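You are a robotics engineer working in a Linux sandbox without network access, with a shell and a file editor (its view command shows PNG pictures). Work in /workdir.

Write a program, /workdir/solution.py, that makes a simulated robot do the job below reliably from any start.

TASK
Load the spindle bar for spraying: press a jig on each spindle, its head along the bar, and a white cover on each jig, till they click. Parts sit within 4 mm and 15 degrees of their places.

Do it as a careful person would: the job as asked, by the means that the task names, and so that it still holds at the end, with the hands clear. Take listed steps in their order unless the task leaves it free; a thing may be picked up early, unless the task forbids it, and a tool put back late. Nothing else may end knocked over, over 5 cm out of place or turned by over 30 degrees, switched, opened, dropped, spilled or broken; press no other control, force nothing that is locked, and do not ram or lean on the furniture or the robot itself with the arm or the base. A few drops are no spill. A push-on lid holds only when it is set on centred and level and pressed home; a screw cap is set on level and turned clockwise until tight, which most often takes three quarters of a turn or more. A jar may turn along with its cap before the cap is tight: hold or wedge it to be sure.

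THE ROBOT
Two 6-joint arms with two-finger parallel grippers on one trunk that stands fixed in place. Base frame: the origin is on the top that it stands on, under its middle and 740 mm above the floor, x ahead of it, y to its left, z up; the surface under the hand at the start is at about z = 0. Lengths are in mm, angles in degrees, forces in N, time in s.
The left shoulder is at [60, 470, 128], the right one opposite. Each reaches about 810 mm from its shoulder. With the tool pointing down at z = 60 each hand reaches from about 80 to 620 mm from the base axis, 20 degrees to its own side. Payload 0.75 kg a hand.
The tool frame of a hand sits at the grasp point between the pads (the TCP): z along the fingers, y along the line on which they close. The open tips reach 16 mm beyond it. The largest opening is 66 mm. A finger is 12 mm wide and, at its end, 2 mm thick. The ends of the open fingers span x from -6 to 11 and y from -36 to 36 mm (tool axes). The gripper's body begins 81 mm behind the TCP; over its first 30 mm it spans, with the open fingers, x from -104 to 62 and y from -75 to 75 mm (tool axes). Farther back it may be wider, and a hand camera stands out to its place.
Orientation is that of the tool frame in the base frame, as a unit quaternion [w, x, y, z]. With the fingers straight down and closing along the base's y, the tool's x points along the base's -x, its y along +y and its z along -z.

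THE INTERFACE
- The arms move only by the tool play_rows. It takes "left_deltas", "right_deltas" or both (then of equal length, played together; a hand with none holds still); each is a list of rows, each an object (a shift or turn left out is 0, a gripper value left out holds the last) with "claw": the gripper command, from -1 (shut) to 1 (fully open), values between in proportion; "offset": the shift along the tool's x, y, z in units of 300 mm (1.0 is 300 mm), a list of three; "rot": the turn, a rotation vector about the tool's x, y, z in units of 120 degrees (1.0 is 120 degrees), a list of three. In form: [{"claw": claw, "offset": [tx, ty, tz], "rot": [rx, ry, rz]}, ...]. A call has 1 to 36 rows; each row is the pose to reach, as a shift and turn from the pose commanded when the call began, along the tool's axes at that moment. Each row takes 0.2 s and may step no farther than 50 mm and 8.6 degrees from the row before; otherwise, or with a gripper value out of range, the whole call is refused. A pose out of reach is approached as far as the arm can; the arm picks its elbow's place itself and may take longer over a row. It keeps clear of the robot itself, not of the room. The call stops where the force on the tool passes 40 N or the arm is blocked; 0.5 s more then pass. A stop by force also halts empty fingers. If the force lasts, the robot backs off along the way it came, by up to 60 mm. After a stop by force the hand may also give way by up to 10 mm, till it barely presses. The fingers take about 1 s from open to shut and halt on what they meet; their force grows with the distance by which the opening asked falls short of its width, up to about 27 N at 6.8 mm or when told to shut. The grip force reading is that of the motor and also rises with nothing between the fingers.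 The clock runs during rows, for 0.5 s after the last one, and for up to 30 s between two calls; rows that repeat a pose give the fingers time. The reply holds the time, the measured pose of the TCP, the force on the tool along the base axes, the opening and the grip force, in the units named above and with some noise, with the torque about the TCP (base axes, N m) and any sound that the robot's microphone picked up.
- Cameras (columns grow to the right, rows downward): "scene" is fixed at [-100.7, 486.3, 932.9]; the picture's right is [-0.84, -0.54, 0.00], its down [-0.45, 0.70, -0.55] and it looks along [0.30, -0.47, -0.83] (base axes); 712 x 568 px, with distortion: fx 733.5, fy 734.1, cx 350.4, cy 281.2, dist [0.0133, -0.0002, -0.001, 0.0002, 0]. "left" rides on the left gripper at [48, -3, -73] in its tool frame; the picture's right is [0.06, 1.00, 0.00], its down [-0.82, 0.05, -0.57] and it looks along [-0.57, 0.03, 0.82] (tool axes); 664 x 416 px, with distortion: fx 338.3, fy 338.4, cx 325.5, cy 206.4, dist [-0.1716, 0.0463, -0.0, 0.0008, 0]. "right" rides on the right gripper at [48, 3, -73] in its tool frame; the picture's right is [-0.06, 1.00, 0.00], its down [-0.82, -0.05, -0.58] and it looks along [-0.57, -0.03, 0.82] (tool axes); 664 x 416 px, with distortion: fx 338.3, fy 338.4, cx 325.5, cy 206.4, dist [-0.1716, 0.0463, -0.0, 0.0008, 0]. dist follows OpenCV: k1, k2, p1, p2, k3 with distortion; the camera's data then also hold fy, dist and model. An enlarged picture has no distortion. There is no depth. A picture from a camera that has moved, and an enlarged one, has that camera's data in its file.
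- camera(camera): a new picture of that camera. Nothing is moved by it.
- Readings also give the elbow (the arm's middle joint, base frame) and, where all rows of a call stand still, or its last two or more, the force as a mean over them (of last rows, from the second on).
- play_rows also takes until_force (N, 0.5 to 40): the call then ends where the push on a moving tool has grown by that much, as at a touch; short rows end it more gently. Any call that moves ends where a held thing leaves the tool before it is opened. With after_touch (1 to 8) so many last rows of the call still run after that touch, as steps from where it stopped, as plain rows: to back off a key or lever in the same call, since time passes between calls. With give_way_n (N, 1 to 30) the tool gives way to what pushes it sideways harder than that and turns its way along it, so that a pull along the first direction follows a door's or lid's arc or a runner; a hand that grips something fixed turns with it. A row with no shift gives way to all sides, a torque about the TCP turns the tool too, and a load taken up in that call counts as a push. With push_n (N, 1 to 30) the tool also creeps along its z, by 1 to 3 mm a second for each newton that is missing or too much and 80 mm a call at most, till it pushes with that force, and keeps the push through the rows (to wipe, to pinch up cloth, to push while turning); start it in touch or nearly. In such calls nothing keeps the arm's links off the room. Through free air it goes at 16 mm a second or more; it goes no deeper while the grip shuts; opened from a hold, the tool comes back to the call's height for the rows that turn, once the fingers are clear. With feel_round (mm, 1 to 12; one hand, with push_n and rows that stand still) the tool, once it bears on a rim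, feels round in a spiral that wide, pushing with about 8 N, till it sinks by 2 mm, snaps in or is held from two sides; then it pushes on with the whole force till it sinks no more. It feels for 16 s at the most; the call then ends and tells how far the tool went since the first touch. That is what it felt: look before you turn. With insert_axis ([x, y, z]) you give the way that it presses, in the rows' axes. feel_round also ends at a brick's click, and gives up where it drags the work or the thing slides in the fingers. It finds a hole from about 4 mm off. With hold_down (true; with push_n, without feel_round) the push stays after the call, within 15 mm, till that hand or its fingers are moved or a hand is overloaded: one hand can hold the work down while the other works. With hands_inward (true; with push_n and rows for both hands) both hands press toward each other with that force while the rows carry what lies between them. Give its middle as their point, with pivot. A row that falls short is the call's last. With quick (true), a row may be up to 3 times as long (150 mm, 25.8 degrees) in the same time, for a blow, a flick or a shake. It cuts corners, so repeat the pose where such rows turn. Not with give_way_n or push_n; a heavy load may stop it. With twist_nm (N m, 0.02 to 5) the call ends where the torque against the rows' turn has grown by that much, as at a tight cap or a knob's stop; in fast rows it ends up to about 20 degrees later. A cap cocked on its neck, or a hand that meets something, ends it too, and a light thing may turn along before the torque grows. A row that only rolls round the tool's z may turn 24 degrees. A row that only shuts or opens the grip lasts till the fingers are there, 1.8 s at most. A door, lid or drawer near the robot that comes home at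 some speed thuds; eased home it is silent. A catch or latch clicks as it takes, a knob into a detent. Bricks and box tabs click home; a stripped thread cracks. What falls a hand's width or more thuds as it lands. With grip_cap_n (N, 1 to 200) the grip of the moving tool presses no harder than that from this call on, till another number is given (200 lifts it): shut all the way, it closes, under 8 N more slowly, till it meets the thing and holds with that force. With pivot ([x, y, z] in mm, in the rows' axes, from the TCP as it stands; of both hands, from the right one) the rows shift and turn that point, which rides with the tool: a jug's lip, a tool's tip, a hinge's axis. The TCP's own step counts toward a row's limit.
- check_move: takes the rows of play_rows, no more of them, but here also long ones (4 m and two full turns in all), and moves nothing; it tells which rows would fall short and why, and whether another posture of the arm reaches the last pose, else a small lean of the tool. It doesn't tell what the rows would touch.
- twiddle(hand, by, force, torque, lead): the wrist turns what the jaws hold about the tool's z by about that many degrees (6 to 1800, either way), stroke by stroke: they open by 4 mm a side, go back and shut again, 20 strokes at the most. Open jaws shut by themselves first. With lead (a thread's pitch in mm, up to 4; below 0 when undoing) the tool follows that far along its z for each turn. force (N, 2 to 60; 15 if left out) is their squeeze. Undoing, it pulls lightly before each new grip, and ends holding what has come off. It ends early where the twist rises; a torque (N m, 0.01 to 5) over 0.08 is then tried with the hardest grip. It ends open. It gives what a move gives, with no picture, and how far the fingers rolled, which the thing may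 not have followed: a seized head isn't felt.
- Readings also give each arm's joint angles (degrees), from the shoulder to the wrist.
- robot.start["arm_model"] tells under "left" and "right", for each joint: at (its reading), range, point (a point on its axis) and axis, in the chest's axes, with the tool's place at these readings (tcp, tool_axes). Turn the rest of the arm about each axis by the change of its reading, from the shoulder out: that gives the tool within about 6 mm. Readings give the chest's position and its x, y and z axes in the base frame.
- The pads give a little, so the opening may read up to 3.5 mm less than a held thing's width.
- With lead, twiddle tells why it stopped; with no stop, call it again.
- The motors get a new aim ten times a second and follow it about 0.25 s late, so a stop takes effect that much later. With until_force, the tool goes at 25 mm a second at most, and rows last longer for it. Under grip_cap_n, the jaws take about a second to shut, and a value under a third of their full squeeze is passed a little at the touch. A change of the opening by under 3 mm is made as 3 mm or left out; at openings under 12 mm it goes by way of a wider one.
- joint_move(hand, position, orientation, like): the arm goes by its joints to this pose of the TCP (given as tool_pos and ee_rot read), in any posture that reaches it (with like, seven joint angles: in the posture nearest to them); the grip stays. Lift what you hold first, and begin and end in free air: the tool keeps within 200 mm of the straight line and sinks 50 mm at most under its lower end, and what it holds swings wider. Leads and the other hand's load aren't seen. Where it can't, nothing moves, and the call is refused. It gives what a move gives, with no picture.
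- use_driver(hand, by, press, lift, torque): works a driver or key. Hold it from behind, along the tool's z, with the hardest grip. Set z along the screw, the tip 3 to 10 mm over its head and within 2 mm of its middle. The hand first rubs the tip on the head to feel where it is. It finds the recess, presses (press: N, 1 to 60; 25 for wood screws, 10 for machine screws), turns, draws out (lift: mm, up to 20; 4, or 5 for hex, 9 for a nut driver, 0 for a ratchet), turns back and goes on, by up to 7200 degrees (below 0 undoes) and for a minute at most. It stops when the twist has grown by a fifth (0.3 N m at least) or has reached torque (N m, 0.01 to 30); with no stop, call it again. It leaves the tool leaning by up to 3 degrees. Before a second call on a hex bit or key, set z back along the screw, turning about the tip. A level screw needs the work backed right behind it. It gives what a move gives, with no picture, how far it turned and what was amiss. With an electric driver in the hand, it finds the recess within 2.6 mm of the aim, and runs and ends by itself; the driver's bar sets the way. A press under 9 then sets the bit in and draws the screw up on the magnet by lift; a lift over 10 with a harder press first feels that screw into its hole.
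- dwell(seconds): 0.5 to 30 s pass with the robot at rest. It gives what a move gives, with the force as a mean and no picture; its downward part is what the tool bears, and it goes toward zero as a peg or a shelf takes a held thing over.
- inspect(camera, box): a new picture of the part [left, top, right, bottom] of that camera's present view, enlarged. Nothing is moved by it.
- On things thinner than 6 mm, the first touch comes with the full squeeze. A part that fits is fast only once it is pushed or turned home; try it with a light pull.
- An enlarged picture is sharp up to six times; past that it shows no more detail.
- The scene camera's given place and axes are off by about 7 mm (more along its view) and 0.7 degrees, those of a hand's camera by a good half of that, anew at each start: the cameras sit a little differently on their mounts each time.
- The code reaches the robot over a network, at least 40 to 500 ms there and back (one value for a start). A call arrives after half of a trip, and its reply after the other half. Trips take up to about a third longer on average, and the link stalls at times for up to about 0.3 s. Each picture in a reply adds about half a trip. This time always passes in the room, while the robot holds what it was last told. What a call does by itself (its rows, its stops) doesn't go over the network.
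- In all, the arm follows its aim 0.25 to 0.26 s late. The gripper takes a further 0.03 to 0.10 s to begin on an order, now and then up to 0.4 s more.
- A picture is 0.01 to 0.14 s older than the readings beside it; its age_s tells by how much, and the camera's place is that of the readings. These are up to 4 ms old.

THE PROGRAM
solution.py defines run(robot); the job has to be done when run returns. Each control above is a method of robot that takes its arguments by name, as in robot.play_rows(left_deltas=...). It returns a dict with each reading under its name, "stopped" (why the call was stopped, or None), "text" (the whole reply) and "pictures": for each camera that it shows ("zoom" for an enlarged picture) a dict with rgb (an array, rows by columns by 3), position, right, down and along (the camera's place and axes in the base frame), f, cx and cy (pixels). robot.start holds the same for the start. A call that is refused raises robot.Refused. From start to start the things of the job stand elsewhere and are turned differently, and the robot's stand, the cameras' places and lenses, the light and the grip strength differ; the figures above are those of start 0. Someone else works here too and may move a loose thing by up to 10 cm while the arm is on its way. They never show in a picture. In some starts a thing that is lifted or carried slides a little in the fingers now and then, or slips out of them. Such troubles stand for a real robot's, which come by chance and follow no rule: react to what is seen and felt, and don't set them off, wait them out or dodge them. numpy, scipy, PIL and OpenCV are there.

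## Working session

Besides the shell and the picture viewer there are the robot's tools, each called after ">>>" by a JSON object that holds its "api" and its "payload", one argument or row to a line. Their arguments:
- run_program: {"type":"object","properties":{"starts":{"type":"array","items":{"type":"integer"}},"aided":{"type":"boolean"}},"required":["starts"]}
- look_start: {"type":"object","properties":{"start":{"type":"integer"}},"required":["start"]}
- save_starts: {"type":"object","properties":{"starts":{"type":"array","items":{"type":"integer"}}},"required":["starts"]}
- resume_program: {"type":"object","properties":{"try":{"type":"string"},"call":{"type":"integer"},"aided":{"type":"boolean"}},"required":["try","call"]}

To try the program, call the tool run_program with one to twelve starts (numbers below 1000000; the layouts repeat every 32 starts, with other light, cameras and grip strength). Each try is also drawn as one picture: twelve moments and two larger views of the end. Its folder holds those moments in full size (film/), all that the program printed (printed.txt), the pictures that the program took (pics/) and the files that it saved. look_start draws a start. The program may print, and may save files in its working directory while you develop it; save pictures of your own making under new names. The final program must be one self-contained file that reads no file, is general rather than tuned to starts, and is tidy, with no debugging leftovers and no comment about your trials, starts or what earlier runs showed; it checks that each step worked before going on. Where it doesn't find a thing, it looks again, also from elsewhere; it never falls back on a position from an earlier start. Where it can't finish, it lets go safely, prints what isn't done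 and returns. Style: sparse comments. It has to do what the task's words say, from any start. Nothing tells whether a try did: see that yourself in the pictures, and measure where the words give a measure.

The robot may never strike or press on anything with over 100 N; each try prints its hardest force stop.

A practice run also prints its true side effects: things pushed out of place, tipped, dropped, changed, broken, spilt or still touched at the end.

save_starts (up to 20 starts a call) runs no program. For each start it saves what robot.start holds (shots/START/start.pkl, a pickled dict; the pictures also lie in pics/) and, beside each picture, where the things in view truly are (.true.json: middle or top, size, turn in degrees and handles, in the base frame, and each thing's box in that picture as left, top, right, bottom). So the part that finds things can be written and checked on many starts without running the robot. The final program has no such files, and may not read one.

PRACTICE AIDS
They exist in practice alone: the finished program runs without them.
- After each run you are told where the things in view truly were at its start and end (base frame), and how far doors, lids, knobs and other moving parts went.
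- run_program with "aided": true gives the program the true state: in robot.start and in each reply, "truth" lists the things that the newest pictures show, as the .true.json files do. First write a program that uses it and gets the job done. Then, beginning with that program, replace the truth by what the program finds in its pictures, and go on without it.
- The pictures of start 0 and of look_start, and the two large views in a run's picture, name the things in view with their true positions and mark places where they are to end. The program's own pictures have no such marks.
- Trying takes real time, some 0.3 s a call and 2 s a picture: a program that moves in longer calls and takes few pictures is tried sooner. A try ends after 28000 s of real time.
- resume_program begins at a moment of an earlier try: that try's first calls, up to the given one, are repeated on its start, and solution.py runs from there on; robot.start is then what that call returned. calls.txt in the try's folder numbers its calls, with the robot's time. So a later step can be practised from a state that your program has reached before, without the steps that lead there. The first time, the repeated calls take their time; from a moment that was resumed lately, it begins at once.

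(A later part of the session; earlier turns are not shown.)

```bash
cd /workdir && cat src/g_plan.py
```

```text
# ---------------------------------------------------------------- grasps and rests

class Grasps:
    """Tool poses in a part's axes, with the width that each closes on, its cost, and whether it can mount the part."""

    def __init__(self, rows):
        self.rows = list(rows)
        self.poses, self.widths, self.costs, self.mounts = (np.array(column) for column in zip(*self.rows))

    def above_table(self, T, slack=0.0):
        """Which grasps of a part at T keep the hand off the table."""
        good = np.zeros(len(self.poses), bool)
        for width in np.unique(self.widths):
            good[self.widths == width] = table_clearance(T @ self.poses[self.widths == width], width + slack) > 1.2
        return good


def grasp_rows(shape, point, frame, lean, depth, width, cost, mounts):
    """Both ways round, the hand leans in over a point of the part with its fingertips by depth beyond it."""
    beyond = (depth - 6 * abs(np.sin(np.radians(lean)))) / np.cos(np.radians(lean))
    for flip in spin(2, [0, 180]):
        T = pose(frame @ spin(1, lean) @ flip, point) @ shift([0, 0, beyond] - FINGER_TIP)
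        if clearance(T, width + 8, shape.points[::2]) > 2.5:
            yield T, width, cost + 2 * (shape is JIG and T[2, 0] > 0.3 and T[2, 3] < 60), mounts


def jig_grasps():
    """Across the socket from any side, across the neck, and across the head from above."""
    sideways = np.array([[0, 1, 0], [0, 0, -1], [-1, 0, 0]], float)
    for height, roll, lean, depth in itertools.product((12, 19, 26, 32), range(0, 360, 15), (-45, -30, -15, 0, 15, 27, 35, 42), (5, 9)):
        cost = abs(height - 26) / 8 + 2 * abs(np.sin(np.radians(roll))) + (depth < 9) / 2
        yield from grasp_rows(JIG, (0, 0, height), spin(2, roll) @ sideways, lean, depth, 12, cost, True)
    for roll, lean in itertools.product((0, 180), (-30, -15, 0, 10)):
        yield from grasp_rows(JIG, (0, 3.2, 51), spin(2, roll) @ sideways, lean, 7, 10.5, 3, True)
    for x, lean in itertools.product((-17, 17), range(-45, 46, 15)):
        yield from grasp_rows(JIG, (x, 0, 86), spin(1, 180), lean, 8, 20, 2 + abs(lean) / 30, True)


def cover_grasps():
    """Across the walls from the crown or the open side, and slanted from a wall's edge to the crown."""
    for x, lean in itertools.product((0, -12, 12), range(-45, 46, 15)):
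        cost = abs(x) / 8 + abs(lean) / 30
        for depth, extra in ((9, 0), (4, 1)):
            yield from grasp_rows(COVER, (x, 0, 2), spin(1, 180), lean, depth, 24.2, cost + extra, True)
            yield from grasp_rows(COVER, (x, 0, -4), np.eye(3), lean, depth, 24.2, cost + extra, False)
        for sign, (roll, depth, width, extra) in itertools.product((-1, 1), [(70, 1.5, 32.5, 0), (80, 5, 31, 2), (90, 8, 29, 4)]):
            yield from grasp_rows(COVER, (x, 0, 0), spin(0, sign * roll) @ spin(1, 180), lean, depth, width, cost + extra + abs(lean) / 20, False)


def pressing(point, yaws, leans):
    """Tool poses that set the fingertips on a point from above."""
    return np.array([pose(spin(2, yaw) @ spin(1, 180 + lean), point) @ shift([5 * np.sign(lean), 0, 0] - FINGER_TIP)
                     for yaw in yaws for lean in leans])


JIG.grasps, COVER.grasps = Grasps(jig_grasps()), Grasps(cover_grasps())


def tipped(shape, rest, a, b, angle):
    """A rest turned about the line from a to b on the table; let go there, the part falls back."""
    T = shift(*a, 0) @ pose(rot(angle * unit([*np.subtract(b, a), 0]))) @ shift(-a[0], -a[1], 0) @ rest
    return [raised(T, -apply(T, shape.points)[:, 2].min()), rest]


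# Ways to put a part on the table: its pose when it is let go, and the pose that it then takes.
FACE_DOWN, FACE_UP = pose(spin(0, 87), (0, 50, 6.4)), pose(spin(0, -90), (0, -50, 10.5))
JIG.rests = np.array([[FACE_DOWN] * 2, [FACE_UP] * 2] + [
    tipped(JIG, rest, (s * x, 50), (s * 31, -35), -s * angle)
    for angle in (30, 55) for rest, x in ((FACE_DOWN, 0), (FACE_UP, 31)) for s in (-1, 1)])
JIG.rest_costs = [0, 0] + [5] * 4 + [9] * 4
STANDING, ON_CROWN = shift(0, 0, 15.8), pose(spin(0, 180), (0, 0, 15.5))
LYING = {s: pose(spin(0, 90 * s), (0, 0, 12.1)) for s in (-1, 1)}
COVER.rests = np.array([[rest] * 2 for rest in (STANDING, *LYING.values(), ON_CROWN)] + [
    tipped(COVER, rest, (0, -s * edge), (s, -s * edge), angle)
    for s in (-1, 1) for rest, edge, angle in ((STANDING, 12, 22), (LYING[s], 14, 38))])
COVER.rest_costs = [0, 0, 0, 20] + [0, 3] * 2
SPOTS = (pose(p=grid(np.arange(120, 361, 40), np.arange(-360, 401, 40), [0]))[:, None] @ pose(spin(2, np.arange(0, 360, 30)))).reshape(-1, 4, 4)
SHARED_SPOT = np.array([240.0, 0, 0])
DRAGS = pose(p=np.vstack([spin(2, range(0, 360, 30)) @ [length, 0, 0] for length in (16, 32, 60)]))


# ---------------------------------------------------------------- planning

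EASY_LIMITS = LIMITS + [[4, -4], [4, -4], [18, -3], [6, -6], [4, -4], [6, -6]]


class Move:
    """An arm takes a part and lets it go at goal: on a spindle, or on the table, where it comes to rest.

    With a width of 0 the part isn't taken but dragged.
    """

    def __init__(self, cost, arm=None, part=None, grasp=(None, None), goal=None, pin=None, rest=None):
        self.cost, self.arm, self.part = cost, arm, part
        self.in_part, self.width = grasp[:2]
        self.goal, self.pin, self.rest = goal, pin, rest


def strain(arm, poses):
    """Cost of an arm's way in to these tool poses and up from them; infinite where it can't go."""
    q = arm.model.solve(np.array([poses, poses @ shift(0, 0, -STANDOFF), raised(poses, LIFT)]))
    spare = room(q, EASY_LIMITS).min(0)
    return np.where((spare > 0) & (np.ptp(q, axis=0).max(-1) < 40), 10 / (np.abs(spare) + 5), np.inf)


@functools.lru_cache(maxsize=None)
def spot_strains(arm, shape, rest):
    """The grasps that can mount a part from this rest, and their costs at each spot."""
    T, grasps = shape.rests[rest, 1], shape.grasps
    good = np.flatnonzero(grasps.mounts & grasps.above_table(T, WIDE))
    costs = [strain(arm, SPOTS @ T @ grasps.poses[grasp]) + grasps.costs[grasp] for grasp in good]
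    return good, np.reshape(costs, (len(good), len(SPOTS))).astype(np.float32)


def crowding(T, width, cloud, picking=True):
    """Cost of how close the hand passes things on its way in to T and up from it, and the opening to have there."""
    options = [(np.inf, width + NARROW)]
    cloud = cloud[norm(cloud - apply(T, [0, 0, -120]), axis=1) < 215]
    for opening, extra in ((width + NARROW, 2.5), (width + WIDE, 0)):
        if picking and table_clearance(T, opening) < 1.2:
            break
        least = 8.0
        for leg in [(T @ shift(0, 0, -back), opening) for back in (0, 15, 30, STANDOFF)] + [(raised(T, up), width) for up in (LIFT / 2, LIFT)]:
            least = min(least, clearance(*leg, cloud, limit=8.0))
            if least < -1.5:
                return min(options)
        options.append((extra + (8 - least) / 1.5 + 4 * max(0, 2 - least), opening))
    return min(options)


class Planner:
    """Finds moves for the loose parts of one shape; if an arm holds one, for that part as it is held."""

    def __init__(self, scene, arms, shape):
        self.scene, self.arms, self.shape, self.grasps = scene, arms, shape, shape.grasps
        self.parts = [part for part in scene.of(shape) if part.pin is None]
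        self.holder = next((arm for arm in arms if arm.held and arm.held[0].shape is shape), None)
        if self.holder:
            part, in_hand = self.holder.held
            self.parts = [part]
            mounts = shape is JIG or (abs(in_hand[1, 1]) > 0.9 and in_hand[2, 2] < -0.5)
            self.grasps = Grasps(self.grasps.rows + [(inv(in_hand), self.holder.opening, np.inf, mounts)])
        self.to_come = scene.jigs_to_come()
        self.clouds = {part: scene.cloud(part) for part in self.parts}
        self.goals = [(pin, scene.place(shape, pin) @ turn) for pin in scene.open_pins(shape) for turn in HALF_TURNS]
        self.pins = [pin for pin, _ in self.goals]
        self.mounting = np.array([[np.where(self.grasps.mounts & self.grasps.above_table(goal), strain(arm, goal @ self.grasps.poses), np.inf)
                                   for _, goal in self.goals] for arm in arms]).reshape(len(arms), len(self.goals), len(self.grasps.poses))
        self.known = {}

    def crowding(self, part, T, grasp, picking=True, later=False):
        """With later, also the jigs that are still to be mounted are in the way."""
        if self.holder and T is part.pose:
            return 0.0
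        key = part, T.tobytes(), grasp, picking, later
            cloud = np.vstack([self.clouds[part], self.to_come]) if later else self.clouds[part]
            self.known[key] = crowding(T @ self.grasps.poses[grasp], self.grasps.widths[grasp], cloud, picking)[0]

    def picking(self, part, T):
        """Cost of each grasp for each arm, apart from crowding."""
        costs = np.full((len(self.arms), len(self.grasps.poses)), np.inf)
        if self.holder and T is part.pose:
            costs[self.arms.index(self.holder), -1] = 0
            return costs
        good = self.grasps.above_table(T, NARROW)
        costs[:, good] = [strain(arm, T @ self.grasps.poses[good]) + self.grasps.costs[good] for arm in self.arms]
        for failed in self.scene.failed:
            moved, turned = gap(T @ self.grasps.poses, failed)
            costs += 2 * np.exp(-moved / 25) * (1 + 3 * np.exp(-turned / 20))
        return costs

    def best_pick(self, part, T=None, later=False):
        T = part.pose if T is None else T
        return cheapest(self.picking(part, T), lambda _, grasp: self.crowding(part, T, grasp, later=later), 600)

    def hemmed_in(self):
        """For loose parts near the bar: the open spindles on which a jig would make them hard to take."""
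        found = {}
        seats = {pin: self.scene.place(JIG, pin) for pin in self.scene.open_pins(JIG)}
        for part in self.parts:
            if seats and not self.holder and self.scene.behind_bar(part.centre) > -200:
                column = np.vstack([part.points[::3] + up * UP for up in range(0, 140, 10)])
                pins = {pin for pin, seat in seats.items() if JIG.distance(apply(inv(seat), column)).min() < 6}
                index, cost = self.best_pick(part)
                if cost > 12:
                    pins |= {pin for pin, seat in seats.items() if norm(seat[:2, 3] - part.centre[:2]) < 140}
                elif self.best_pick(part, later=True)[1] > cost + 3:
                    T, width = part.pose @ self.grasps.poses[index[1]], self.grasps.widths[index[1]]
                    pins |= {pin for pin, seat in seats.items() if crowding(T, width, apply(seat, JIG.points))[0] > 4}
                if pins:
                    found[part] = np.isin(range(6), list(pins))
        return found

    def touches(self, part, T):
        """Whether the part at T would meet another loose one."""
        return any(self.shape.distance(apply(inv(T), other.points)).min() < 1.2 for other in self.scene.parts
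                   if other is not part and other.pin is None and norm(other.centre - T[:3, 3]) < 200)

    def risk(self, part):
        """Cost of taking a part that lies under another one, or whose pose is in doubt."""
        buried = not self.holder and any(self.touches(part, raised(part.pose, up)) for up in (7, 14, 25))
        return 8.0 * buried + 60 * max(0, 0.48 - part.score)

    def direct(self, part, T, pin_costs, later=False):
        """The best move that takes a part from T onto a spindle."""
        costs = self.picking(part, T)[:, None] + self.mounting + pin_costs[self.pins, None]
        costs[:, [self.touches(part, goal) for _, goal in self.goals]] = np.inf
        index, cost = cheapest(costs, lambda _, goal, grasp: self.crowding(part, T, grasp, True, later)
                               + self.crowding(part, self.goals[goal][1], grasp, False, later), 3000)
        if index is None:
            return Move(np.inf)
        pin, goal = self.goals[index[1]]
        return Move(cost, self.arms[index[0]], part, self.grasps.rows[index[2]], goal, pin)

    def staged(self, part, pin_costs):
        """The best move that puts a part down where it is easier to take onto a spindle."""
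        picks = self.picking(part, part.pose)
        limit = self.best_pick(part)[1] + 8
        for grasp in np.flatnonzero(picks.min(0) < limit):
            picks[:, grasp] += self.crowding(part, part.pose, grasp)
        picks[picks >= limit] = np.inf
        cloud = self.clouds[part]
        things = cKDTree(cloud[cloud[:, 2] < 60, :2])
        best = Move(np.inf)
        for k, (release, rest) in enumerate(self.shape.rests):
            usable = np.where(self.grasps.above_table(raised(release, 2.5 * bool(self.holder))), picks, np.inf)
            options = [np.unravel_index(flat, picks.shape) for flat in np.argsort(usable, axis=None)[:16] if np.isfinite(usable.flat[flat])]
            if not options or usable.min() + 5 + self.shape.rest_costs[k] > best.cost:
                continue
            footprints = apply(SPOTS @ rest, self.shape.points[::len(self.shape.points) // 25])[..., :2]
            free = things.query(footprints, distance_upper_bound=30)[0].min(1) > 20
            spots = SPOTS[free]
            onward = detour = 25 + pin_costs[self.pins].min(initial=99) + norm(spots[:, :3, 3] - SHARED_SPOT, axis=1) / 25
            for arm, mounting in zip(self.arms, (self.mounting + pin_costs[self.pins, None]).min(1, initial=np.inf)):
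                good, costs = spot_strains(arm, self.shape, k)
                onward = np.minimum(onward, (costs[:, free] + mounting[good, None]).min(0, initial=np.inf))
            costs = np.array([picks[arm, grasp] + strain(self.arms[arm], spots @ release @ self.grasps.poses[grasp]) for arm, grasp in options])
            costs += onward + norm(spots[:, :3, 3] - part.centre, axis=1) / 300 + 5 + 3 * part.moves + self.shape.rest_costs[k]

            @functools.lru_cache(maxsize=None)
            def hindrance(spot):
                return max(0, min(detour[spot], self.direct(part, spots[spot] @ rest, pin_costs, self.shape is COVER).cost) - onward[spot])

            def extra(option, spot):
                close = self.crowding(part, spots[spot] @ release, options[option][1], False)
                return close if np.isinf(close) else close + hindrance(spot)

            index, cost = cheapest(np.where(costs < best.cost, costs, np.inf), extra, 150)
            if cost < best.cost:
                arm, grasp = options[index[0]]
                best = Move(cost, self.arms[arm], part, self.grasps.rows[grasp], spots[index[1]] @ release, rest=spots[index[1]] @ rest)
        return best

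    def dragged(self, part):
        """The best move that draws a part, under the fingertips, to where it is easier to take."""
        cloud, points = self.clouds[part], part.points
        near = cloud[norm(cloud - part.centre, axis=1) < 120]
        before = np.minimum(self.shape.distance(apply(inv(part.pose), near)), 3)
        onward = np.full(len(DRAGS), np.inf)
        for k, drag in enumerate(DRAGS):
            way = blend(part.pose, drag @ part.pose, np.arange(1, 9) / 8)
            if (before - self.shape.distance(apply(inv(way), near))).max(initial=0) < 1.5:
                onward[k] = min(self.best_pick(part, way[-1])[1], 30) + norm(way[-1, :3, 3] - SHARED_SPOT) / 100
        top = points[points[:, 2] > points[:, 2].max() - 2].mean(0)
        poses = pressing(top, range(0, 360, 30), (0, -20, 20, -35, 35, -50, 50))
        costs = np.array([strain(arm, poses) + strain(arm, DRAGS[:, None] @ poses) for arm in self.arms])
        costs += onward[:, None] + angle_between(poses[:, :3, 2], -UP) / 25 + 12 + 3 * part.moves
        start = functools.lru_cache(maxsize=None)(lambda k: crowding(poses[k], 0, cloud)[0])
        index, cost = cheapest(costs, lambda _, drag, k: start(k) if np.isinf(start(k)) else
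                               start(k) + crowding(DRAGS[drag] @ poses[k], 0, cloud)[0], 1500)
        if index is None:
            return Move(np.inf)
        rest = DRAGS[index[1]] @ part.pose
        return Move(cost, self.arms[index[0]], part, (inv(part.pose) @ poses[index[2]], 0), rest, rest=rest)

    def pin_costs(self):
        """Spindles that many parts can reach are kept for later."""
        parts = [part for part in self.scene.of(self.shape) if part.pin is None and not (self.holder and part in self.parts)]
        demand = np.zeros(6)
        for part in parts:
            reachable = np.isfinite(self.picking(part, part.pose)[:, None] + self.mounting).any((0, 2))
            demand[list(itertools.compress(self.pins, reachable))] += 1
        return 0.7 * (demand - demand[demand > 0].min(initial=6)).clip(0)

    def best_move(self, parts, mount, hemmed):
        """The best move of any of these parts; without mount they are only put down elsewhere."""
        moves, shared = [Move(np.inf)], self.pin_costs()
        pin_costs = {part: shared + 60 * sum(pins for other, pins in hemmed.items() if other is not part) for part in parts}

        def offer(part, move):
            move.cost += self.risk(part)
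            moves.append(move)

        for part in parts if mount else []:
            offer(part, self.direct(part, part.pose, pin_costs[part]))
        for part in parts:
            if min(move.cost for move in moves) > self.best_pick(part)[1] + self.risk(part) + 8:
                offer(part, self.staged(part, shared if part in hemmed else pin_costs[part]))
        for part in parts if self.shape is COVER and not self.holder else []:
            if min(move.cost for move in moves) > 16 and self.best_pick(part)[1] > 8:
                offer(part, self.dragged(part))
        return min(moves, key=lambda move: move.cost)


def next_move(scene, arms):
    """Jigs come before covers; a cover is only moved early if it is in the way, or if the jigs would hem it in."""
    jigs, covers = Planner(scene, arms, JIG), Planner(scene, arms, COVER)
    if covers.holder or not jigs.goals:
        return covers.best_move(covers.parts, not jigs.goals, {})
    hemmed = {**jigs.hemmed_in(), **covers.hemmed_in()}
    move = jigs.best_move(jigs.parts, True, hemmed)
    if move.cost > 12 and not jigs.holder:
        awkward = [jig for jig in jigs.parts if jigs.best_pick(jig)[1] > 6]
        early = [cover for cover in covers.parts if cover in hemmed
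                 or (not cover.moves and any(norm(cover.centre - jig.centre) < 110 for jig in awkward))]
        move = min(move, covers.best_move(early, False, {}), key=lambda option: option.cost)
    return move
```

```bash
cd /workdir && cat src/h_job.py
```

```text
# ---------------------------------------------------------------- the job

JIG.entry, COVER.entry = PIN_TOP - SEAT_HEIGHT, 100 + 15.8 - COVER_HEIGHT     # where, over its place, a part first meets


class Lost(Trouble):
    """Things aren't where they were seen."""


class Job:
    def __init__(self, robot):
        self.scene = Scene()
        self.arms = [Arm(robot, side, self.scene) for side in SIDES]
        self.random = np.random.default_rng(0)
        self.in_doubt = True        # whether things may lie otherwise than the scene has them
        self.touched = False        # whether anything has been handled since the last survey

    def tour(self, scatter):
        """Pictures of the whole table."""
        views = []
        for arm in self.arms:
            arm.park()
        for arm in self.arms:
            for q in SURVEY:
                q = q + self.random.normal(0, scatter * np.array([5, 2, 3, 5, 4, 12]))
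                with contextlib.suppress(NoWay):
                    arm.travel(q if arm.side == "left" else q * MIRROR, 66)
                    views.append(arm.look())
            arm.park()
            views.append(arm.look())
        return views

    def survey(self):
        first = self.scene.bar is None
        views = self.tour(0 if first else 1)
        if first:
            calibrate([arm.model for arm in self.arms], views)
        self.scene.read(views)
        if first:
            level = self.scene.level()
            for arm in self.arms:
                arm.model.level = level
                arm.model.set_errors(arm.model.errors)
        for part in self.scene.loose:
            part.lay()
        self.in_doubt = self.touched = False
        log('SURVEY', len(views), ' '.join(f"{p.shape.name[0]}{p.centre.round().astype(int).tolist() if p.pin is None else p.pin}{p.score:.2f}" for p in self.scene.parts))  #dev

    def examine(self, move, opening):
        """Looks at the part from aside and from the way in. Returns whether the move still fits it."""
        arm, part = move.arm, move.part
        T = part.pose @ move.in_part
        views = []
        for roll in sorted((-90, 90, -55, 55), key=lambda roll: abs(arm.model.solve(T)[5] - roll) - 3 * abs(roll)):
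            with contextlib.suppress(NoWay):
                arm.travel(arm.model.solve(T @ pose(spin(2, roll), (0, 0, -STANDOFF - 35))), 66)
                views.append(arm.look())
                break
        arm.travel(arm.model.solve(T @ shift(0, 0, -STANDOFF)), opening)
        views.append(arm.look())
        both = refit(part.shape, part.pose, views)[0]
        # The last view shares its errors with the grasp, so it has the last word.
        found, score = fit(part.shape, both, views[-1:], CLOSE, (4, 2.5))
        moved = part.shape.displacement(part.pose, found)
        log(' examine', len(views), diff(part.pose, both), diff(both, found), round(score, 2)); [shot(v, [(part.shape, T)], tag='pre') for v, T in zip(views[::-1], (found, both))]  #dev
        if score < (SURE if moved < 8 else 0.5):
            raise Lost(f"a {part.shape.name} isn't where it was")
        part.pose, part.score = found, max(score, part.score)
        return moved < 8

    def approach(self, arm, T, *distances):
        self.touched = True
        for back in distances:
            arm.reach(T @ shift(0, 0, -back), until_force=15)
            arm.settle(T @ shift(0, 0, -back))

    def drag(self, move):
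        arm, part = move.arm, move.part
        T = part.pose @ move.in_part
        end = shift((move.goal - part.pose)[:3, 3]) @ T
        self.approach(arm, T, 8)
        for goal in (raised(T, -6), raised(end, -6), raised(end, 8)):
            arm.reach(goal, learn=False)
            log('  drag', diff(pose(p=goal[:3, 3]), pose(p=arm.tool[:3, 3]))[:3], arm.force)  #dev
        part.pose, part.moves = end @ inv(move.in_part), part.moves + 1
        arm.leave()

    def pick_up(self, move):
        arm, part = move.arm, move.part
        T = part.pose @ move.in_part
        self.approach(arm, T, 14, 0)
        before = diff(T, arm.tool), arm.force  #dev
        arm.grip(0)
        log(' grasp', *before, 'opening', arm.opening, move.width, diff(T, arm.tool), arm.force)  #dev
        if not -6 < arm.opening - move.width < 4:
            raise Lost(f"the fingers didn't close on a {part.shape.name}")
        arm.held = part, inv(arm.tool) @ part.pose
        arm.leave()
        self.check_hold(arm)

    def check_hold(self, arm):
        """Finds the held part in a new picture, which it returns."""
        part, in_hand = arm.held
        view = arm.look()
        found, score = fit(part.shape, view.tool @ in_hand, [view], CLOSE)
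        first = score  #dev
        if score < 0.5:
            for turn, slide in itertools.product((0, -15, 15, -35, 35), (0, -8, 8)):
                slip = pose(spin(1, turn), FINGER_TIP * 0.6 + [slide, 0, 0]) @ shift(-0.6 * FINGER_TIP)
                other, other_score = fit(part.shape, view.tool @ slip @ in_hand, [view])
                if other_score - 0.12 > score:
                    found, score = other, other_score - 0.12
        log(' in hand', diff(view.tool @ in_hand, found), round(first, 2), round(score, 2), arm.opening); shot(view, [(part.shape, found)], tag='held')  #dev
        if arm.opening < 5:
            raise Lost(f"a {part.shape.name} has left the fingers")
        if score > 0.3:
            arm.held = part, inv(view.tool) @ found
        return view

    def deliver(self, arm, move=None):
        """Brings the held part to its goal, which is chosen anew if the part lies otherwise in the hand than planned."""
        part = arm.held[0]

        def as_planned():
            return move is not None and part.shape.displacement(arm.held[1], inv(move.in_part)) < 7

        for _ in range(4):
            if not as_planned():
                part.pose = arm.tool @ arm.held[1]
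                move = next_move(self.scene, self.arms)
                if move.part is None:
                    return self.set_aside(arm)
                log(' REPLAN', move.pin if move.rest is None else (move.rest[:2, 3], move.goal[2, :3]), round(move.cost, 1))  #dev
            arm.travel(arm.model.solve(raised(move.goal, LIFT + 5) @ inv(arm.held[1])))
            self.check_hold(arm)
            if as_planned():
                break
        if move.pin is None:
            self.put_down(move)
        else:
            self.mount(move)

    def put_down(self, move):
        arm, part = move.arm, move.part
        T = move.goal @ inv(arm.held[1])
        T = raised(T, max(0, 1 - table_clearance(T, arm.opening)))
        for up in (10, 0):
            arm.reach(raised(T, up))
            arm.settle(raised(T, up), tries=2)
        log(' down', diff(T, arm.tool), arm.force, round(table_clearance(arm.tool, arm.opening), 1), round(apply(arm.tool @ arm.held[1], part.shape.points)[:, 2].min(), 1))  #dev
        arm.held, part.pose, part.moves = None, move.rest, part.moves + 1
        width = arm.opening
        # The fingers part in steps, so that a tipped part sinks back on the lower one.
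        for wider in (7, 16, 26) if abs(T[2, 1]) > 0.4 or gap(move.goal, move.rest)[1] > 5 else (WIDE,):
            arm.grip(width + wider)
            if table_clearance(T, width + wider) < 0.5:
                arm.reach(raised(T, 0.5 - table_clearance(T, width + wider)), learn=False)
        arm.reach(arm.tool @ shift(0, 0, -STANDOFF))

    def aim(self, move):
        """The goal as a picture from right above it shows it."""
        arm = move.arm
        view = self.check_hold(arm)
        if move.part.shape is COVER:
            return move.goal
        view.hide(apply(view.tool @ arm.held[1], JIG.points[JIG.points[:, 2] < 40]))
        T = self.scene.bar @ shift(PINS[move.pin], 0, 0)
        found, score = fit(SPINDLE, T, [view], (0.1, 0.1, 0.1, 1.5, 1.5, 0.5), (4, 2.5))
        log(' target', diff(T, found)[:3], round(score, 2))  #dev
        return shift((found - T)[:3, 3] * [1, 1, 0] * (score > 0.5)) @ move.goal

    def thread(self, move):
        """Lowers the held part over what it goes on; where it sits up on that, it tries round about."""
        arm, entry = move.arm, move.part.shape.entry
        for miss in [(0, 0), (0, 0), (2.5, 0), (-2.5, 0), (0, 2.5), (0, -2.5), (3.5, 3.5), (-3.5, -3.5), (3.5, -3.5), (-3.5, 3.5)]:
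            arm.reach(raised(move.goal, entry + 10) @ inv(arm.held[1]))
            goal = shift(*miss, 0) @ self.aim(move)
            T = goal @ inv(arm.held[1])
            arm.reach(raised(T, entry + 5))
            arm.settle(raised(T, entry + 5), point=arm.held[1][:3, 3])
            state(arm, goal, 'above')  #dev
            for height in (entry + 1, entry - 3, entry - 11):
                arm.reach(raised(T, height), learn=height > entry)
            state(arm, goal, 'in')  #dev
            if arm.tool[2, 3] < T[2, 3] + entry - 6.5:
                return T
        arm.reach(raised(T, LIFT))
        raise Trouble(f"a {move.part.shape.name} doesn't go on")

    @staticmethod
    def push(arm, point, most):
        """Pushes straight down on a point, harder and harder, till it clicks."""
        command, start = arm.command, arm.tool[2, 3]
        for force in range(4, most + 1, 4):
            if arm.clicked or arm.force[2] > most - 2 or arm.tool[2, 3] < start - 9:
                break
            if arm.play([command + arm.lead_for(-force * UP, point)] * 3):
                break
            log('   F', force, arm.force, round(arm.tool[2, 3] - start, 1))  #dev
        arm.anchor()

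    def mount(self, move):
        arm, part = move.arm, move.part
        T = self.thread(move)
        arm.heard -= {"snap", "click"}
        for height in (10, 3, 0):
            if arm.glide(raised(T, height), learn=False):
                break
        state(arm, move.goal, 'down')  #dev
        self.push(arm, (arm.tool @ arm.held[1])[:3, 3], 32)
        state(arm, move.goal, 'pushed')  #dev
        opening = crowding(arm.tool, arm.opening, self.scene.cloud(part), False)[1]
        arm.held, part.pose, part.pin = None, move.goal, move.pin
        arm.grip(opening + 2)
        arm.reach(arm.tool @ shift(0, 0, -STANDOFF), learn=False)
        self.check_seat(arm, part)

    def check_seat(self, arm, part):
        """A part is home once it has clicked, or has stayed in its place under two more presses."""
        view = arm.look()
        found, score = fit(part.shape, part.pose, [view], (3, 3, 20, 2, 2, 6))
        log(' seat', arm.clicked, diff(part.pose, found), round(score, 2)); shot(view, [(part.shape, found)], tag='after')  #dev
        part.home = arm.clicked or (part.presses >= 2 and score > SURE)
        if not arm.clicked and (score < SURE or part.shape.displacement(part.pose, found) > 6):
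            raise Lost(f"a {part.shape.name} isn't on as it should be")

    def press_home(self, part):
        """Presses on a part's crown with the fingertips."""
        part.presses += 1
        crown = apply(part.pose, [0, 0, part.shape.high[2]])
        yaw = rotvec(self.scene.bar[:3, :3])[2]
        poses, cloud = pressing(crown, (yaw - 90, yaw + 90), range(-40, 41, 10)), self.scene.cloud(part)
        costs = np.array([strain(arm, poses) + angle_between(poses[:, :3, 2], -UP) / 20 for arm in self.arms])
        index, _ = cheapest(costs, lambda _, k: crowding(poses[k], 22, cloud)[0], 40)
        if index is None:
            raise NoWay(f"no way to press a {part.shape.name}")
        arm, T = self.use(self.arms[index[0]]), poses[index[1]]
        log('PRESS', arm.side, part.shape.name, part.pin, gname(inv(part.pose) @ T))  #dev
        arm.travel(arm.model.solve(raised(T, 40)), 32)
        self.approach(arm, raised(T, 10), 0)
        arm.heard -= {"snap", "click"}
        arm.glide(T, learn=False)
        self.push(arm, crown, 32)
        arm.reach(raised(T, 40), learn=False)
        self.check_seat(arm, part)

    def use(self, arm):
        for other in self.arms:
            if other is not arm:
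                other.park()
        return arm

    def carry_out(self, move):
        arm, part = self.use(move.arm), move.part
        T = part.pose @ move.in_part
        opening = crowding(T, move.width, self.scene.cloud(part))[1]
        log('MOVE', arm.side, part.shape.name, part.centre, move.pin if move.rest is None else (move.rest[:2, 3], move.goal[2, :3]), round(move.cost, 1), gname(move.in_part), opening, arm.reply['clock'])  #dev
        try:
            if self.examine(move, opening):
                (self.pick_up if move.width else self.drag)(move)
        except Trouble:
            self.scene.failed.append(T)
            raise
        if arm.held:
            self.deliver(arm, move)

    def set_aside(self, arm):
        """Puts the held part down on free table, whichever way up it is."""
        part, in_hand = arm.held
        cloud = self.scene.cloud(part)
        leans = pose(spin(1, range(135, 226, 15)))
        leans[:, 2, 3] = 1.5 - np.minimum(apply(leans @ in_hand, part.shape.points)[..., 2].min(1), table_clearance(leans, arm.opening + WIDE))
        poses = (SPOTS[:, None] @ leans).reshape(-1, 4, 4)
        space = cKDTree(cloud[:, :2]).query(apply(poses @ in_hand, part.shape.centre)[:, :2], distance_upper_bound=100)[0]
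        costs = strain(arm, poses) + poses[:, 2, 3] / 10 - np.minimum(space, 100) / 5
        index, _ = cheapest(costs, lambda k: crowding(poses[k], arm.opening, cloud, False)[0], 300)
        if index is None:
            raise NoWay(f"no room to put a {part.shape.name} down")
        log('ASIDE', poses[index][:3, 3], poses[index][:3, 2])  #dev
        arm.travel(arm.model.solve(raised(poses[index], LIFT)))
        arm.glide(poses[index], learn=False, until_force=12)
        part.pose, arm.held, self.in_doubt = arm.tool @ in_hand, None, True
        arm.back_out()

    def listen(self, arm):
        """A thud tells that something has fallen, a pop that something near the hand has come off."""
        if "pop" in arm.heard:
            for part in self.scene.mounted:
                if norm(part.centre - arm.tool[:3, 3]) < 250 and part is self.scene.topmost(part.pin):
                    part.home, part.presses = False, 0
        self.in_doubt |= bool(arm.heard & {"pop", "thud"})
        arm.heard.clear()

    def step(self):
        """Does the next thing. Returns whether there was one."""
        for arm in self.arms:
            self.listen(arm)
            if arm.held:
                self.deliver(arm)
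                return True
        if self.in_doubt:
            self.survey()
        for part in self.scene.mounted:
            if not part.home and part.presses < 2 and part is self.scene.topmost(part.pin):
                self.press_home(part)
                return True
        move = next_move(self.scene, self.arms)
        if move.part is not None:
            self.carry_out(move)
        return move.part is not None

    def free_hands(self, keep):
        """Takes the hands out into free air. What they hold is put down unless they keep it."""
        for arm in self.arms:
            if arm.held:
                arm.grip(0)
                if arm.opening < 5:
                    arm.held, self.in_doubt = None, True
            with contextlib.suppress(Trouble):
                arm.back_out()
            if arm.held and not keep:
                with contextlib.suppress(Trouble):
                    self.set_aside(arm)

    def missing(self):
        """What isn't done."""
        done = {(part.shape, part.pin) for part in self.scene.mounted if part.home or self.scene.topmost(part.pin).home}
        return [f"{shape.name} on spindle {pin + 1}" for pin in range(6) for shape in (JIG, COVER) if (shape, pin) not in done]

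    def work(self):
        troubles = idle = 0     # since the last step that worked
        for _ in range(120):
            try:
                if self.step():
                    troubles = idle = 0
                    continue
                idle += 1
                if idle > 3 or not (self.touched or self.missing()):
                    return
                self.in_doubt = True
            except Trouble as trouble:
                print("Trouble:", trouble)
                log('TROUBLE', type(trouble).__name__, trouble)  #dev
                troubles += 1
                if troubles > 9:
                    return
                self.in_doubt |= not isinstance(trouble, NoWay) or troubles % 3 == 0
                self.free_hands(keep=troubles % 3 > 0)


def run(robot):
    job = Job(robot)
    try:
        job.work()
    finally:
        job.free_hands(keep=False)
        for arm in job.arms:
            with contextlib.suppress(Trouble):
                arm.park()
    missing = job.missing()
    print("Not done: " + ", ".join(missing) if missing else "All six jigs and covers are home.")
```

```bash
cd /workdir && cat src/c_view.py src/e_scene.py
```

```text
# ---------------------------------------------------------------- pictures and calibration

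CANVAS = (800, 480)


def camera_pose(picture):
    axes = np.c_[picture["right"], picture["down"], picture["along"]]
    return pose(Rotation.from_matrix(axes).as_matrix(), picture["position"])


class Model:
    """How an arm and its camera truly stand, against what their readings say."""

    # Spread of the errors: six joints, camera turn, camera shift, base tilt, base shift, lens.
    SPREAD = np.array([0.6] * 3 + [3.0] * 3 + [0.3] * 3 + [3.0] * 3 + [0.2] * 2 + [2.0] * 3 + [0.4, 0.7, 0.7])

    def __init__(self, side, start):
        self.side = side
        picture = start["pictures"][side]
        signs = [-1, 1, 1, -1, 1, -1] if side == "left" else 1
        q = np.array(start["arm_model"][side]["at"])[[0, 1, 3, 4, 5, 6]] * signs
        self.given_mount = inv(forward(side, q)[0]) @ camera_pose(picture)
        self.given_f = picture["f"]
        K = np.array([[picture["f"], 0, picture["cx"]], [0, picture.get("fy", picture["f"]), picture["cy"]], [0, 0, 1]])
        straight = np.array([[picture["f"], 0, CANVAS[0] / 2], [0, picture["f"], CANVAS[1] / 2], [0, 0, 1]])
        self.maps = cv2.initUndistortRectifyMap(K, np.array(picture.get("dist", np.zeros(5))), None, straight, CANVAS, cv2.CV_32FC1)
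        height, width = picture["rgb"].shape[:2]
        self.frame = (self.maps[0] > 2) & (self.maps[0] < width - 3) & (self.maps[1] > 2) & (self.maps[1] < height - 3)
        self.level = np.eye(4)
        self.set_errors(np.zeros(len(self.SPREAD)))

    def set_errors(self, e):
        self.errors, self.offsets = e, e[:6]
        self.mount = pose(rot(e[6:9]), e[9:12]) @ self.given_mount
        foot = SHOULDER[self.side] * [1, 1, 0]
        self.base = self.level @ pose(rot([e[12], e[13], 0]), foot + e[14:17]) @ shift(-foot)
        self.f = self.given_f * (1 + e[17] / 100)
        self.centre = np.array(CANVAS) / 2 + e[18:20]

    def tool(self, q):
        return self.base @ forward(self.side, q + self.offsets)[0]

    def solve(self, T):
        return inverse(self.side, inv(self.base) @ T) - self.offsets


class View:
    """An undistorted picture of a hand camera."""

    def __init__(self, picture, model, opening):
        self.model, self.opening = model, opening
        self.q = inverse(model.side, camera_pose(picture) @ inv(model.given_mount))
        self.rgb = cv2.remap(picture["rgb"], *model.maps, cv2.INTER_CUBIC, borderMode=cv2.BORDER_REPLICATE)
        self.locate()

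    def locate(self):
        self.tool = self.model.tool(self.q)
        self.pose = self.tool @ self.model.mount
        self.eye, self.from_base = self.pose[:3, 3], inv(self.pose)
        free = self.model.frame.astype(np.uint8)
        for sign in (-1, 1):
            sections = finger_corners(self.opening, sign, 0.7)[2:]
            for pair in zip(sections, sections[1:]):
                outline = self.project(apply(self.tool, np.vstack(pair)))
                cv2.fillConvexPoly(free, cv2.convexHull(np.int32(np.rint(outline))), 0)
        self.free = cv2.erode(free, np.ones((3, 3), np.uint8))

    def project(self, points):
        local = apply(self.from_base, points)
        return self.model.centre + self.model.f * local[..., :2] / np.maximum(local[..., 2:], 5)

    def hide(self, points):
        """Leaves out the part of the picture that these points span."""
        cv2.fillConvexPoly(self.free, cv2.convexHull(np.int32(np.rint(self.project(points)))), 0)
        self.free = cv2.erode(self.free, np.ones((5, 5), np.uint8))

    def shows(self, pixels):
        return sample(self.free, pixels, cv2.INTER_NEAREST) > 0


def sample(image, pixels, mode=cv2.INTER_LINEAR):
    """Image values at pixel positions (..., 2); zero outside."""
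    flat = np.reshape(pixels, (-1, 2)).astype(np.float32)
    padded = np.zeros((len(flat) // 256 + 1, 256, 2), np.float32)
    padded.reshape(-1, 2)[:len(flat)] = flat
    values = cv2.remap(image, padded, None, mode)
    return values.reshape(-1, *image.shape[2:])[:len(flat)].reshape(np.shape(pixels)[:-1] + image.shape[2:])


def features(view):
    gray = cv2.cvtColor(view.rgb, cv2.COLOR_RGB2GRAY)
    mask = view.free & (cv2.blur(view.rgb.max(2), (5, 5)) > 50)
    keys, desc = cv2.SIFT_create(900, contrastThreshold=0.02).detectAndCompute(gray, mask)
    if len(keys) < 12:
        return np.zeros((0, 2)), None
    return np.array([k.pt for k in keys]) - 0.25, np.sqrt(desc / desc.sum(1, keepdims=True))


def match_views(views):
    """Rows of: view, other view, pixel, other pixel."""
    rows = [np.zeros((0, 6))]
    found = [(k, *features(view)) for k, view in enumerate(views)]
    for (i, at_i, desc_i), (j, at_j, desc_j) in itertools.combinations([f for f in found if len(f[1])], 2):
        likeness = desc_i @ desc_j.T
        best = likeness.argmax(1)
        second, first = np.partition(likeness, -2, axis=1)[:, -2:].T
        keep = (1 - first < 0.55 * (1 - second)) & (likeness.argmax(0)[best] == np.arange(len(best)))
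        if keep.sum() < 12:
            continue
        a, b = at_i[keep], at_j[best[keep]]
        rays = [(at - v.model.centre) / v.model.f for at, v in ((a, views[i]), (b, views[j]))]
        inliers = cv2.findEssentialMat(*rays, np.eye(3), cv2.USAC_DEFAULT, 0.999, 0.004)[1]
        if inliers is not None and inliers.sum() >= 12:
            keep = np.flatnonzero(inliers)
            keep = keep[::1 + len(keep) // 80]
            rows.append(np.c_[np.full(len(keep), i), np.full(len(keep), j), a[keep], b[keep]])
    return np.vstack(rows)


def calibrate(models, views):
    """Fits the arms' errors so that rays to the same features meet. Returns how many do."""
    matches = match_views(views)
    i, j = matches[:, :2].astype(int).T
    q = np.array([v.q for v in views])
    spread = np.tile(Model.SPREAD, len(models))

    def misses(x):
        cameras, lenses = np.zeros((len(views), 4, 4)), np.zeros((len(views), 3))
        for model, errors in zip(models, np.split(x, len(models))):
            model.set_errors(errors.copy())
            own = np.array([v.model is model for v in views])
            cameras[own], lenses[own] = model.tool(q[own]) @ model.mount, (*model.centre, model.f)
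        a, b = (np.einsum("nij,nj->ni", cameras[k, :3, :3], unit(np.c_[at - lenses[k, :2], lenses[k, 2]]))
                for k, at in ((i, matches[:, 2:4]), (j, matches[:, 4:6])))
        baseline = unit(cameras[j, :3, 3] - cameras[i, :3, 3])
        across_a, across_b = np.cross(baseline, a), np.cross(baseline, b)
        return lenses[i, 2] * np.sum(across_a * b, 1) / np.sqrt(np.sum(across_a ** 2 + across_b ** 2, 1) + 1e-9)

    x = np.concatenate([model.errors for model in models])
    for tolerance in (30, 20, 12, 7, 4, 2, 1, 0.7, 0.5, 0.5, 0.5):
        r = misses(x)
        J = np.stack([misses(x + 1e-3 * step) - r for step in np.eye(len(x))], 1) / 1e-3
        weight = (1 + (r / tolerance) ** 2) ** -1.5 / (2 * tolerance) ** 2
        x = x - np.linalg.solve(J.T @ (J * weight[:, None]) + np.diag(spread ** -2), J.T @ (weight * r) + x / spread ** 2)
    agreeing = int(np.sum(np.abs(misses(x)) < 0.7))
    for view in views:
        view.locate()
    return agreeing



# ---------------------------------------------------------------- the scene

STAND = np.vstack([refine(lathe([(50, 0), (50, 60), (35, 110), (30, 420), (0, 420)]), 9).reshape(-1, 3)] + [
    refine(lathe([(105, 0), (105, 22), (72, 22), (72, 90), (60, 170), (0, 170)], *SHOULDER[side][:2]), 9).reshape(-1, 3) for side in SIDES])
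WORK_LOW, WORK_HIGH = (0, -500, -9), (600, 540, 108)
HALF_TURNS = pose(spin(2, [0, 180]))


class Part:
    def __init__(self, shape, T, score, pin=None):
        self.shape, self.pose = shape, T
        self.score = score      # how well that pose fits the pictures
        self.pin = pin          # the spindle that it is on
        self.home = False       # whether it has clicked there
        self.moves = 0          # how often it has been put down
        self.presses = 0        # and pressed on

    @property
    def centre(self):
        return apply(self.pose, self.shape.centre)

    @property
    def points(self):
        return apply(self.pose, self.shape.points)

    def lay(self):
        """Puts a pose that is nearly at rest on the table exactly there, and no pose below it."""
        flat = flatten(self.shape, self.pose)[0]
        flat = raised(flat, nearest_rest(self.shape, flat)[2, 3] - flat[2, 3])
        if np.abs(apply(flat, self.shape.points) - self.points).max() < 3.5 and apply(flat, self.shape.centre)[2] > self.centre[2] - 2:
            self.pose = flat
        self.pose = raised(self.pose, max(0, -self.points[:, 2].min()))

    def seen_at(self, T, score):
        """A mounted part that is seen to sit askew or proud counts as loose again."""
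        self.score = score
        if score > SURE and min(self.shape.displacement(place, T) for place in self.pose @ HALF_TURNS) > 9:
            self.pose, self.pin, self.home = T, None, False


class Scene:
    def __init__(self):
        self.bar = self.rack = self.tray = self.leaflet = None
        self.parts = []
        self.failed = []        # tool poses at which a grasp went wrong

    def of(self, shape):
        return [part for part in self.parts if part.shape is shape]

    @property
    def loose(self):
        return [part for part in self.parts if part.pin is None]

    @property
    def mounted(self):
        return [part for part in self.parts if part.pin is not None]

    def on_pin(self, shape, pin):
        return next((part for part in self.of(shape) if part.pin == pin), None)

    def topmost(self, pin):
        return self.on_pin(COVER, pin) or self.on_pin(JIG, pin)

    def place(self, shape, pin):
        """The pose of a jig or cover that is home on this spindle."""
        jig = self.on_pin(JIG, pin)
        seat = jig.pose if jig else self.bar @ shift(PINS[pin], 0, SEAT_HEIGHT)
        return seat if shape is JIG else seat @ shift(0, 0, COVER_HEIGHT)

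    def open_pins(self, shape):
        return [pin for pin in range(6) if not self.on_pin(shape, pin)]

    def jigs_to_come(self):
        return np.vstack([np.zeros((0, 3))] + [apply(self.place(JIG, pin), JIG.points) for pin in self.open_pins(JIG)]).astype(np.float32)

    def cloud(self, *without):
        """Surface points of all that a hand must keep clear of, apart from the table."""
        points = [STAND] + [part.points for part in self.parts if part not in without]
        if self.bar is not None:
            tent = (LEAFLET.points - LEAFLET.centre) * [1.04, 1.03, 1.02] + LEAFLET.centre
            points += [apply(self.bar, BAR.points), apply(self.rack, RACK.points), apply(self.tray, TRAY.points), apply(self.leaflet, tent)]
        return np.vstack(points).astype(np.float32)

    def behind_bar(self, points):
        return apply(inv(self.bar), points)[..., 1] * np.sign(self.bar[0, 1])

    def find_fixtures(self, volume, views):
        self.rack = best_fit(RACK, [find_fixture(RACK, volume, WHITE, 30, (-1, 0, 1))], views, UPRIGHT, 12)[0]
        bar, score = best_fit(BAR, [find_fixture(BAR, volume, GREY, 16, (-1, 0, 1))], views, UPRIGHT, 12)
        if self.bar is None:
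            self.bar = bar
        elif BAR.displacement(self.bar, bar) > 5 and score > best_fit(BAR, [self.bar], views, np.full(6, 0.2), 12)[1] + 0.1:
            for part in self.parts:
                part.pose = bar @ inv(self.bar) @ part.pose
            self.bar = bar
        self.tray = find_fixture(TRAY, volume, PALE, 7, where=lambda points: (self.behind_bar(points) < -60) & (np.abs(points[:, 1]) < 400))
        T = find_fixture(LEAFLET, volume, WHITE, 3, (0,), YAWS[YAWS[:, 0, 1] < -0.8], lambda points: self.behind_bar(points) > 20)
        self.leaflet = best_fit(LEAFLET, [T @ shift(0, y, 0) for y in (0, 7, 14)], views, UPRIGHT, 14)[0]

    def check_spindle(self, pin, views):
        """Looks for a jig and a cover on a spindle, whether they were put there or fell onto it."""
        seats = self.place(JIG, pin) @ HALF_TURNS
        jig, jig_score = best_fit(JIG, seats, views)
        cover, cover_score = best_fit(COVER, [raised(seats[0], COVER_HEIGHT + up) for up in (0, 12, 24)], views)
        log('  spindle', pin, diff(seats[0], jig), round(jig_score, 2), diff(self.place(COVER, pin), cover), round(cover_score, 2))  #dev
        seat = seats[gap(seats, jig)[1].argmin()]
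        if cover_score > jig_score:
            jig, jig_score = self.place(JIG, pin) if self.on_pin(JIG, pin) else seat, cover_score
        else:
            cover_score = 0.0
        for shape, place, T, score in ((JIG, seat, jig, jig_score), (COVER, self.place(COVER, pin), cover, cover_score)):
            if score > SURE and not self.on_pin(shape, pin):
                self.parts.append(Part(shape, place, score, pin))
            if self.on_pin(shape, pin):
                self.on_pin(shape, pin).seen_at(T, score)

    def find_loose_parts(self, volume, views):
        """Makes up six of each kind; a mounted part that wasn't seen gives way to one that is found elsewhere."""
        doubted = [part for part in self.parts if part.score < LIKELY]
        self.parts = [part for part in self.parts if part not in doubted]
        volume.erase(ORANGE, lambda points: self.in_leaflet(points, -0.3))
        volume.erase(WHITE, lambda points: self.in_leaflet(points, 0.5) | self.in_rack(points) | (points[:, 2] > 50))
        for part, colour in itertools.product(self.parts, (ORANGE, WHITE)):
            volume.erase(colour, lambda points: part.shape.distance(apply(inv(part.pose), points)) < 13)
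        for shape in (JIG, COVER):
            wanted = max(0, 6 - len(self.of(shape)))
            found = find_parts(shape, volume, views, wanted)
            if shape is COVER and sum(score > SURE for _, score in found) < wanted:
                self.whiten(volume, [apply(T, COVER.points) for T, score in found if score > SURE])
                found = find_parts(shape, volume, views, wanted, found)
            rivals = [Part(shape, *one) for one in found] + [part for part in doubted if part.shape is shape and part.score > 0.27]
            self.parts += sorted(rivals, key=lambda part: -(SURE if part.home else part.score))[:wanted]

    def whiten(self, volume, covers):
        """A cover in shadow, or with its inside up, isn't white: counts all unknown things on the table as white."""
        cloud = np.vstack([self.cloud(), *covers])
        cloud = cloud[(cloud[:, 2] < 60) & (np.abs(apply(inv(self.tray), cloud) - TRAY.centre) > TRAY.high + [1, 1, -5]).any(1)]
        things = cKDTree(cloud[:, :2])
        volume.colours[WHITE] = sum(volume.colours[colour] for colour in (GREY, DARK, WHITE))
        volume.erase(WHITE, lambda points: (np.abs(points[:, 2] - 15) > 14) | (points[:, 0] > 560) | self.in_leaflet(points, 0.5))
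        volume.erase(WHITE, lambda points: things.query(points[:, :2], distance_upper_bound=7)[0] < 7)

    def read(self, views):
        """Finds the fixtures and all parts."""
        volume = Volume(views, WORK_LOW, WORK_HIGH)
        self.parts = self.mounted
        self.find_fixtures(volume, views)
        for pin in range(6):
            self.check_spindle(pin, views)
        self.find_loose_parts(volume, views)

    def in_leaflet(self, points, slope):
        x, y, z = apply(inv(self.leaflet), points).T
        return (np.abs(x) < 212 + np.maximum(0, slope * z - 0.5 * y)) & (y < 4 + slope * z)

    def in_rack(self, points):
        x, y, z = apply(inv(self.rack), points).T
        return (np.abs(x) < np.where(z < 15, 158, 139)) & (np.abs(y) < 24) & (z < 48)

    def level(self):
        """Moves everything so that the table is at z = 0, and returns that move."""
        feet = [apply(self.bar, [x, 0, 0]) for x in (-200, 0, 200)] + [apply(self.rack, [x, 0, 0]) for x in (-100, 100)]
        lying = [part.points for part in self.parts if abs(part.pose[2, 2]) < 0.12 and abs(part.pose[2, 0]) < 0.08]
        feet = np.array(feet + [[*points.mean(0)[:2], points[:, 2].min()] for points in lying])
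        A, plane = np.c_[feet[:, :2], np.ones(len(feet))], np.array([0, 0, self.bar[2, 3]])
        for tolerance in (4, 2, 1, 1):
            weight = 1 / (1 + ((A @ plane - feet[:, 2]) / tolerance) ** 2) ** 2
            plane = np.linalg.solve(A.T @ (A * weight[:, None]) + np.diag([1e4, 1e4, 0]), A.T @ (weight * feet[:, 2]))
        move = pose(rot(np.degrees([-plane[1], plane[0], 0])), [0, 0, -plane[2]])
        self.bar, self.rack, self.leaflet = move @ self.bar, move @ self.rack, move @ self.leaflet
        for part in self.parts:
            part.pose = move @ part.pose
        return move


def table_clearance(poses, opening):
    """Height of the hand's lowest point; the gripper's body counts as 6 mm larger."""
    corners = hand_corners(opening)
    heights = poses[..., 2, :3] @ corners.T + poses[..., 2, 3:]
    return (heights - 6 * (corners[:, 2] < -60)).min(-1)


def distances(T, opening, cloud, held=None):
    """Distance of each point from the hand at T, or from a held (shape, pose in the hand)."""
    local = apply(inv(T), cloud)
    least = np.minimum(finger_distance(local, opening), body_distance(local) - 5)
    return least if held is None else np.minimum(least, held[0].distance(apply(inv(held[1]), local)))


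def clearance(T, opening, cloud, held=None, limit=15.0):
    """The least of these distances, up to the limit."""
    local = (cloud - T[:3, 3].astype(np.float32)) @ T[:3, :3].astype(np.float32)
    x, y, z = local.T
    least = limit
    near = local[(np.abs(x) < 28 + limit) & (np.abs(y) < opening / 2 + 26 + limit) & (z < 16 + limit) & (z > -73 - limit)]
    if len(near):
        least = min(least, finger_distance(near, opening).min())
    near = local[(z < limit - 64) & (z > -260) & (np.abs(y) < 81 + limit) & (np.abs(x + 22) < 91 + limit)]
    if len(near):
        least = min(least, body_distance(near).min() - 5)
    if held is not None:
        shape, in_hand = held
        near = local[(np.abs(local - apply(in_hand, shape.centre).astype(np.float32)) < shape.radius + limit).all(1)]
        if len(near):
            least = min(least, shape.distance(apply(inv(in_hand), near)).min())
    return float(least)
```

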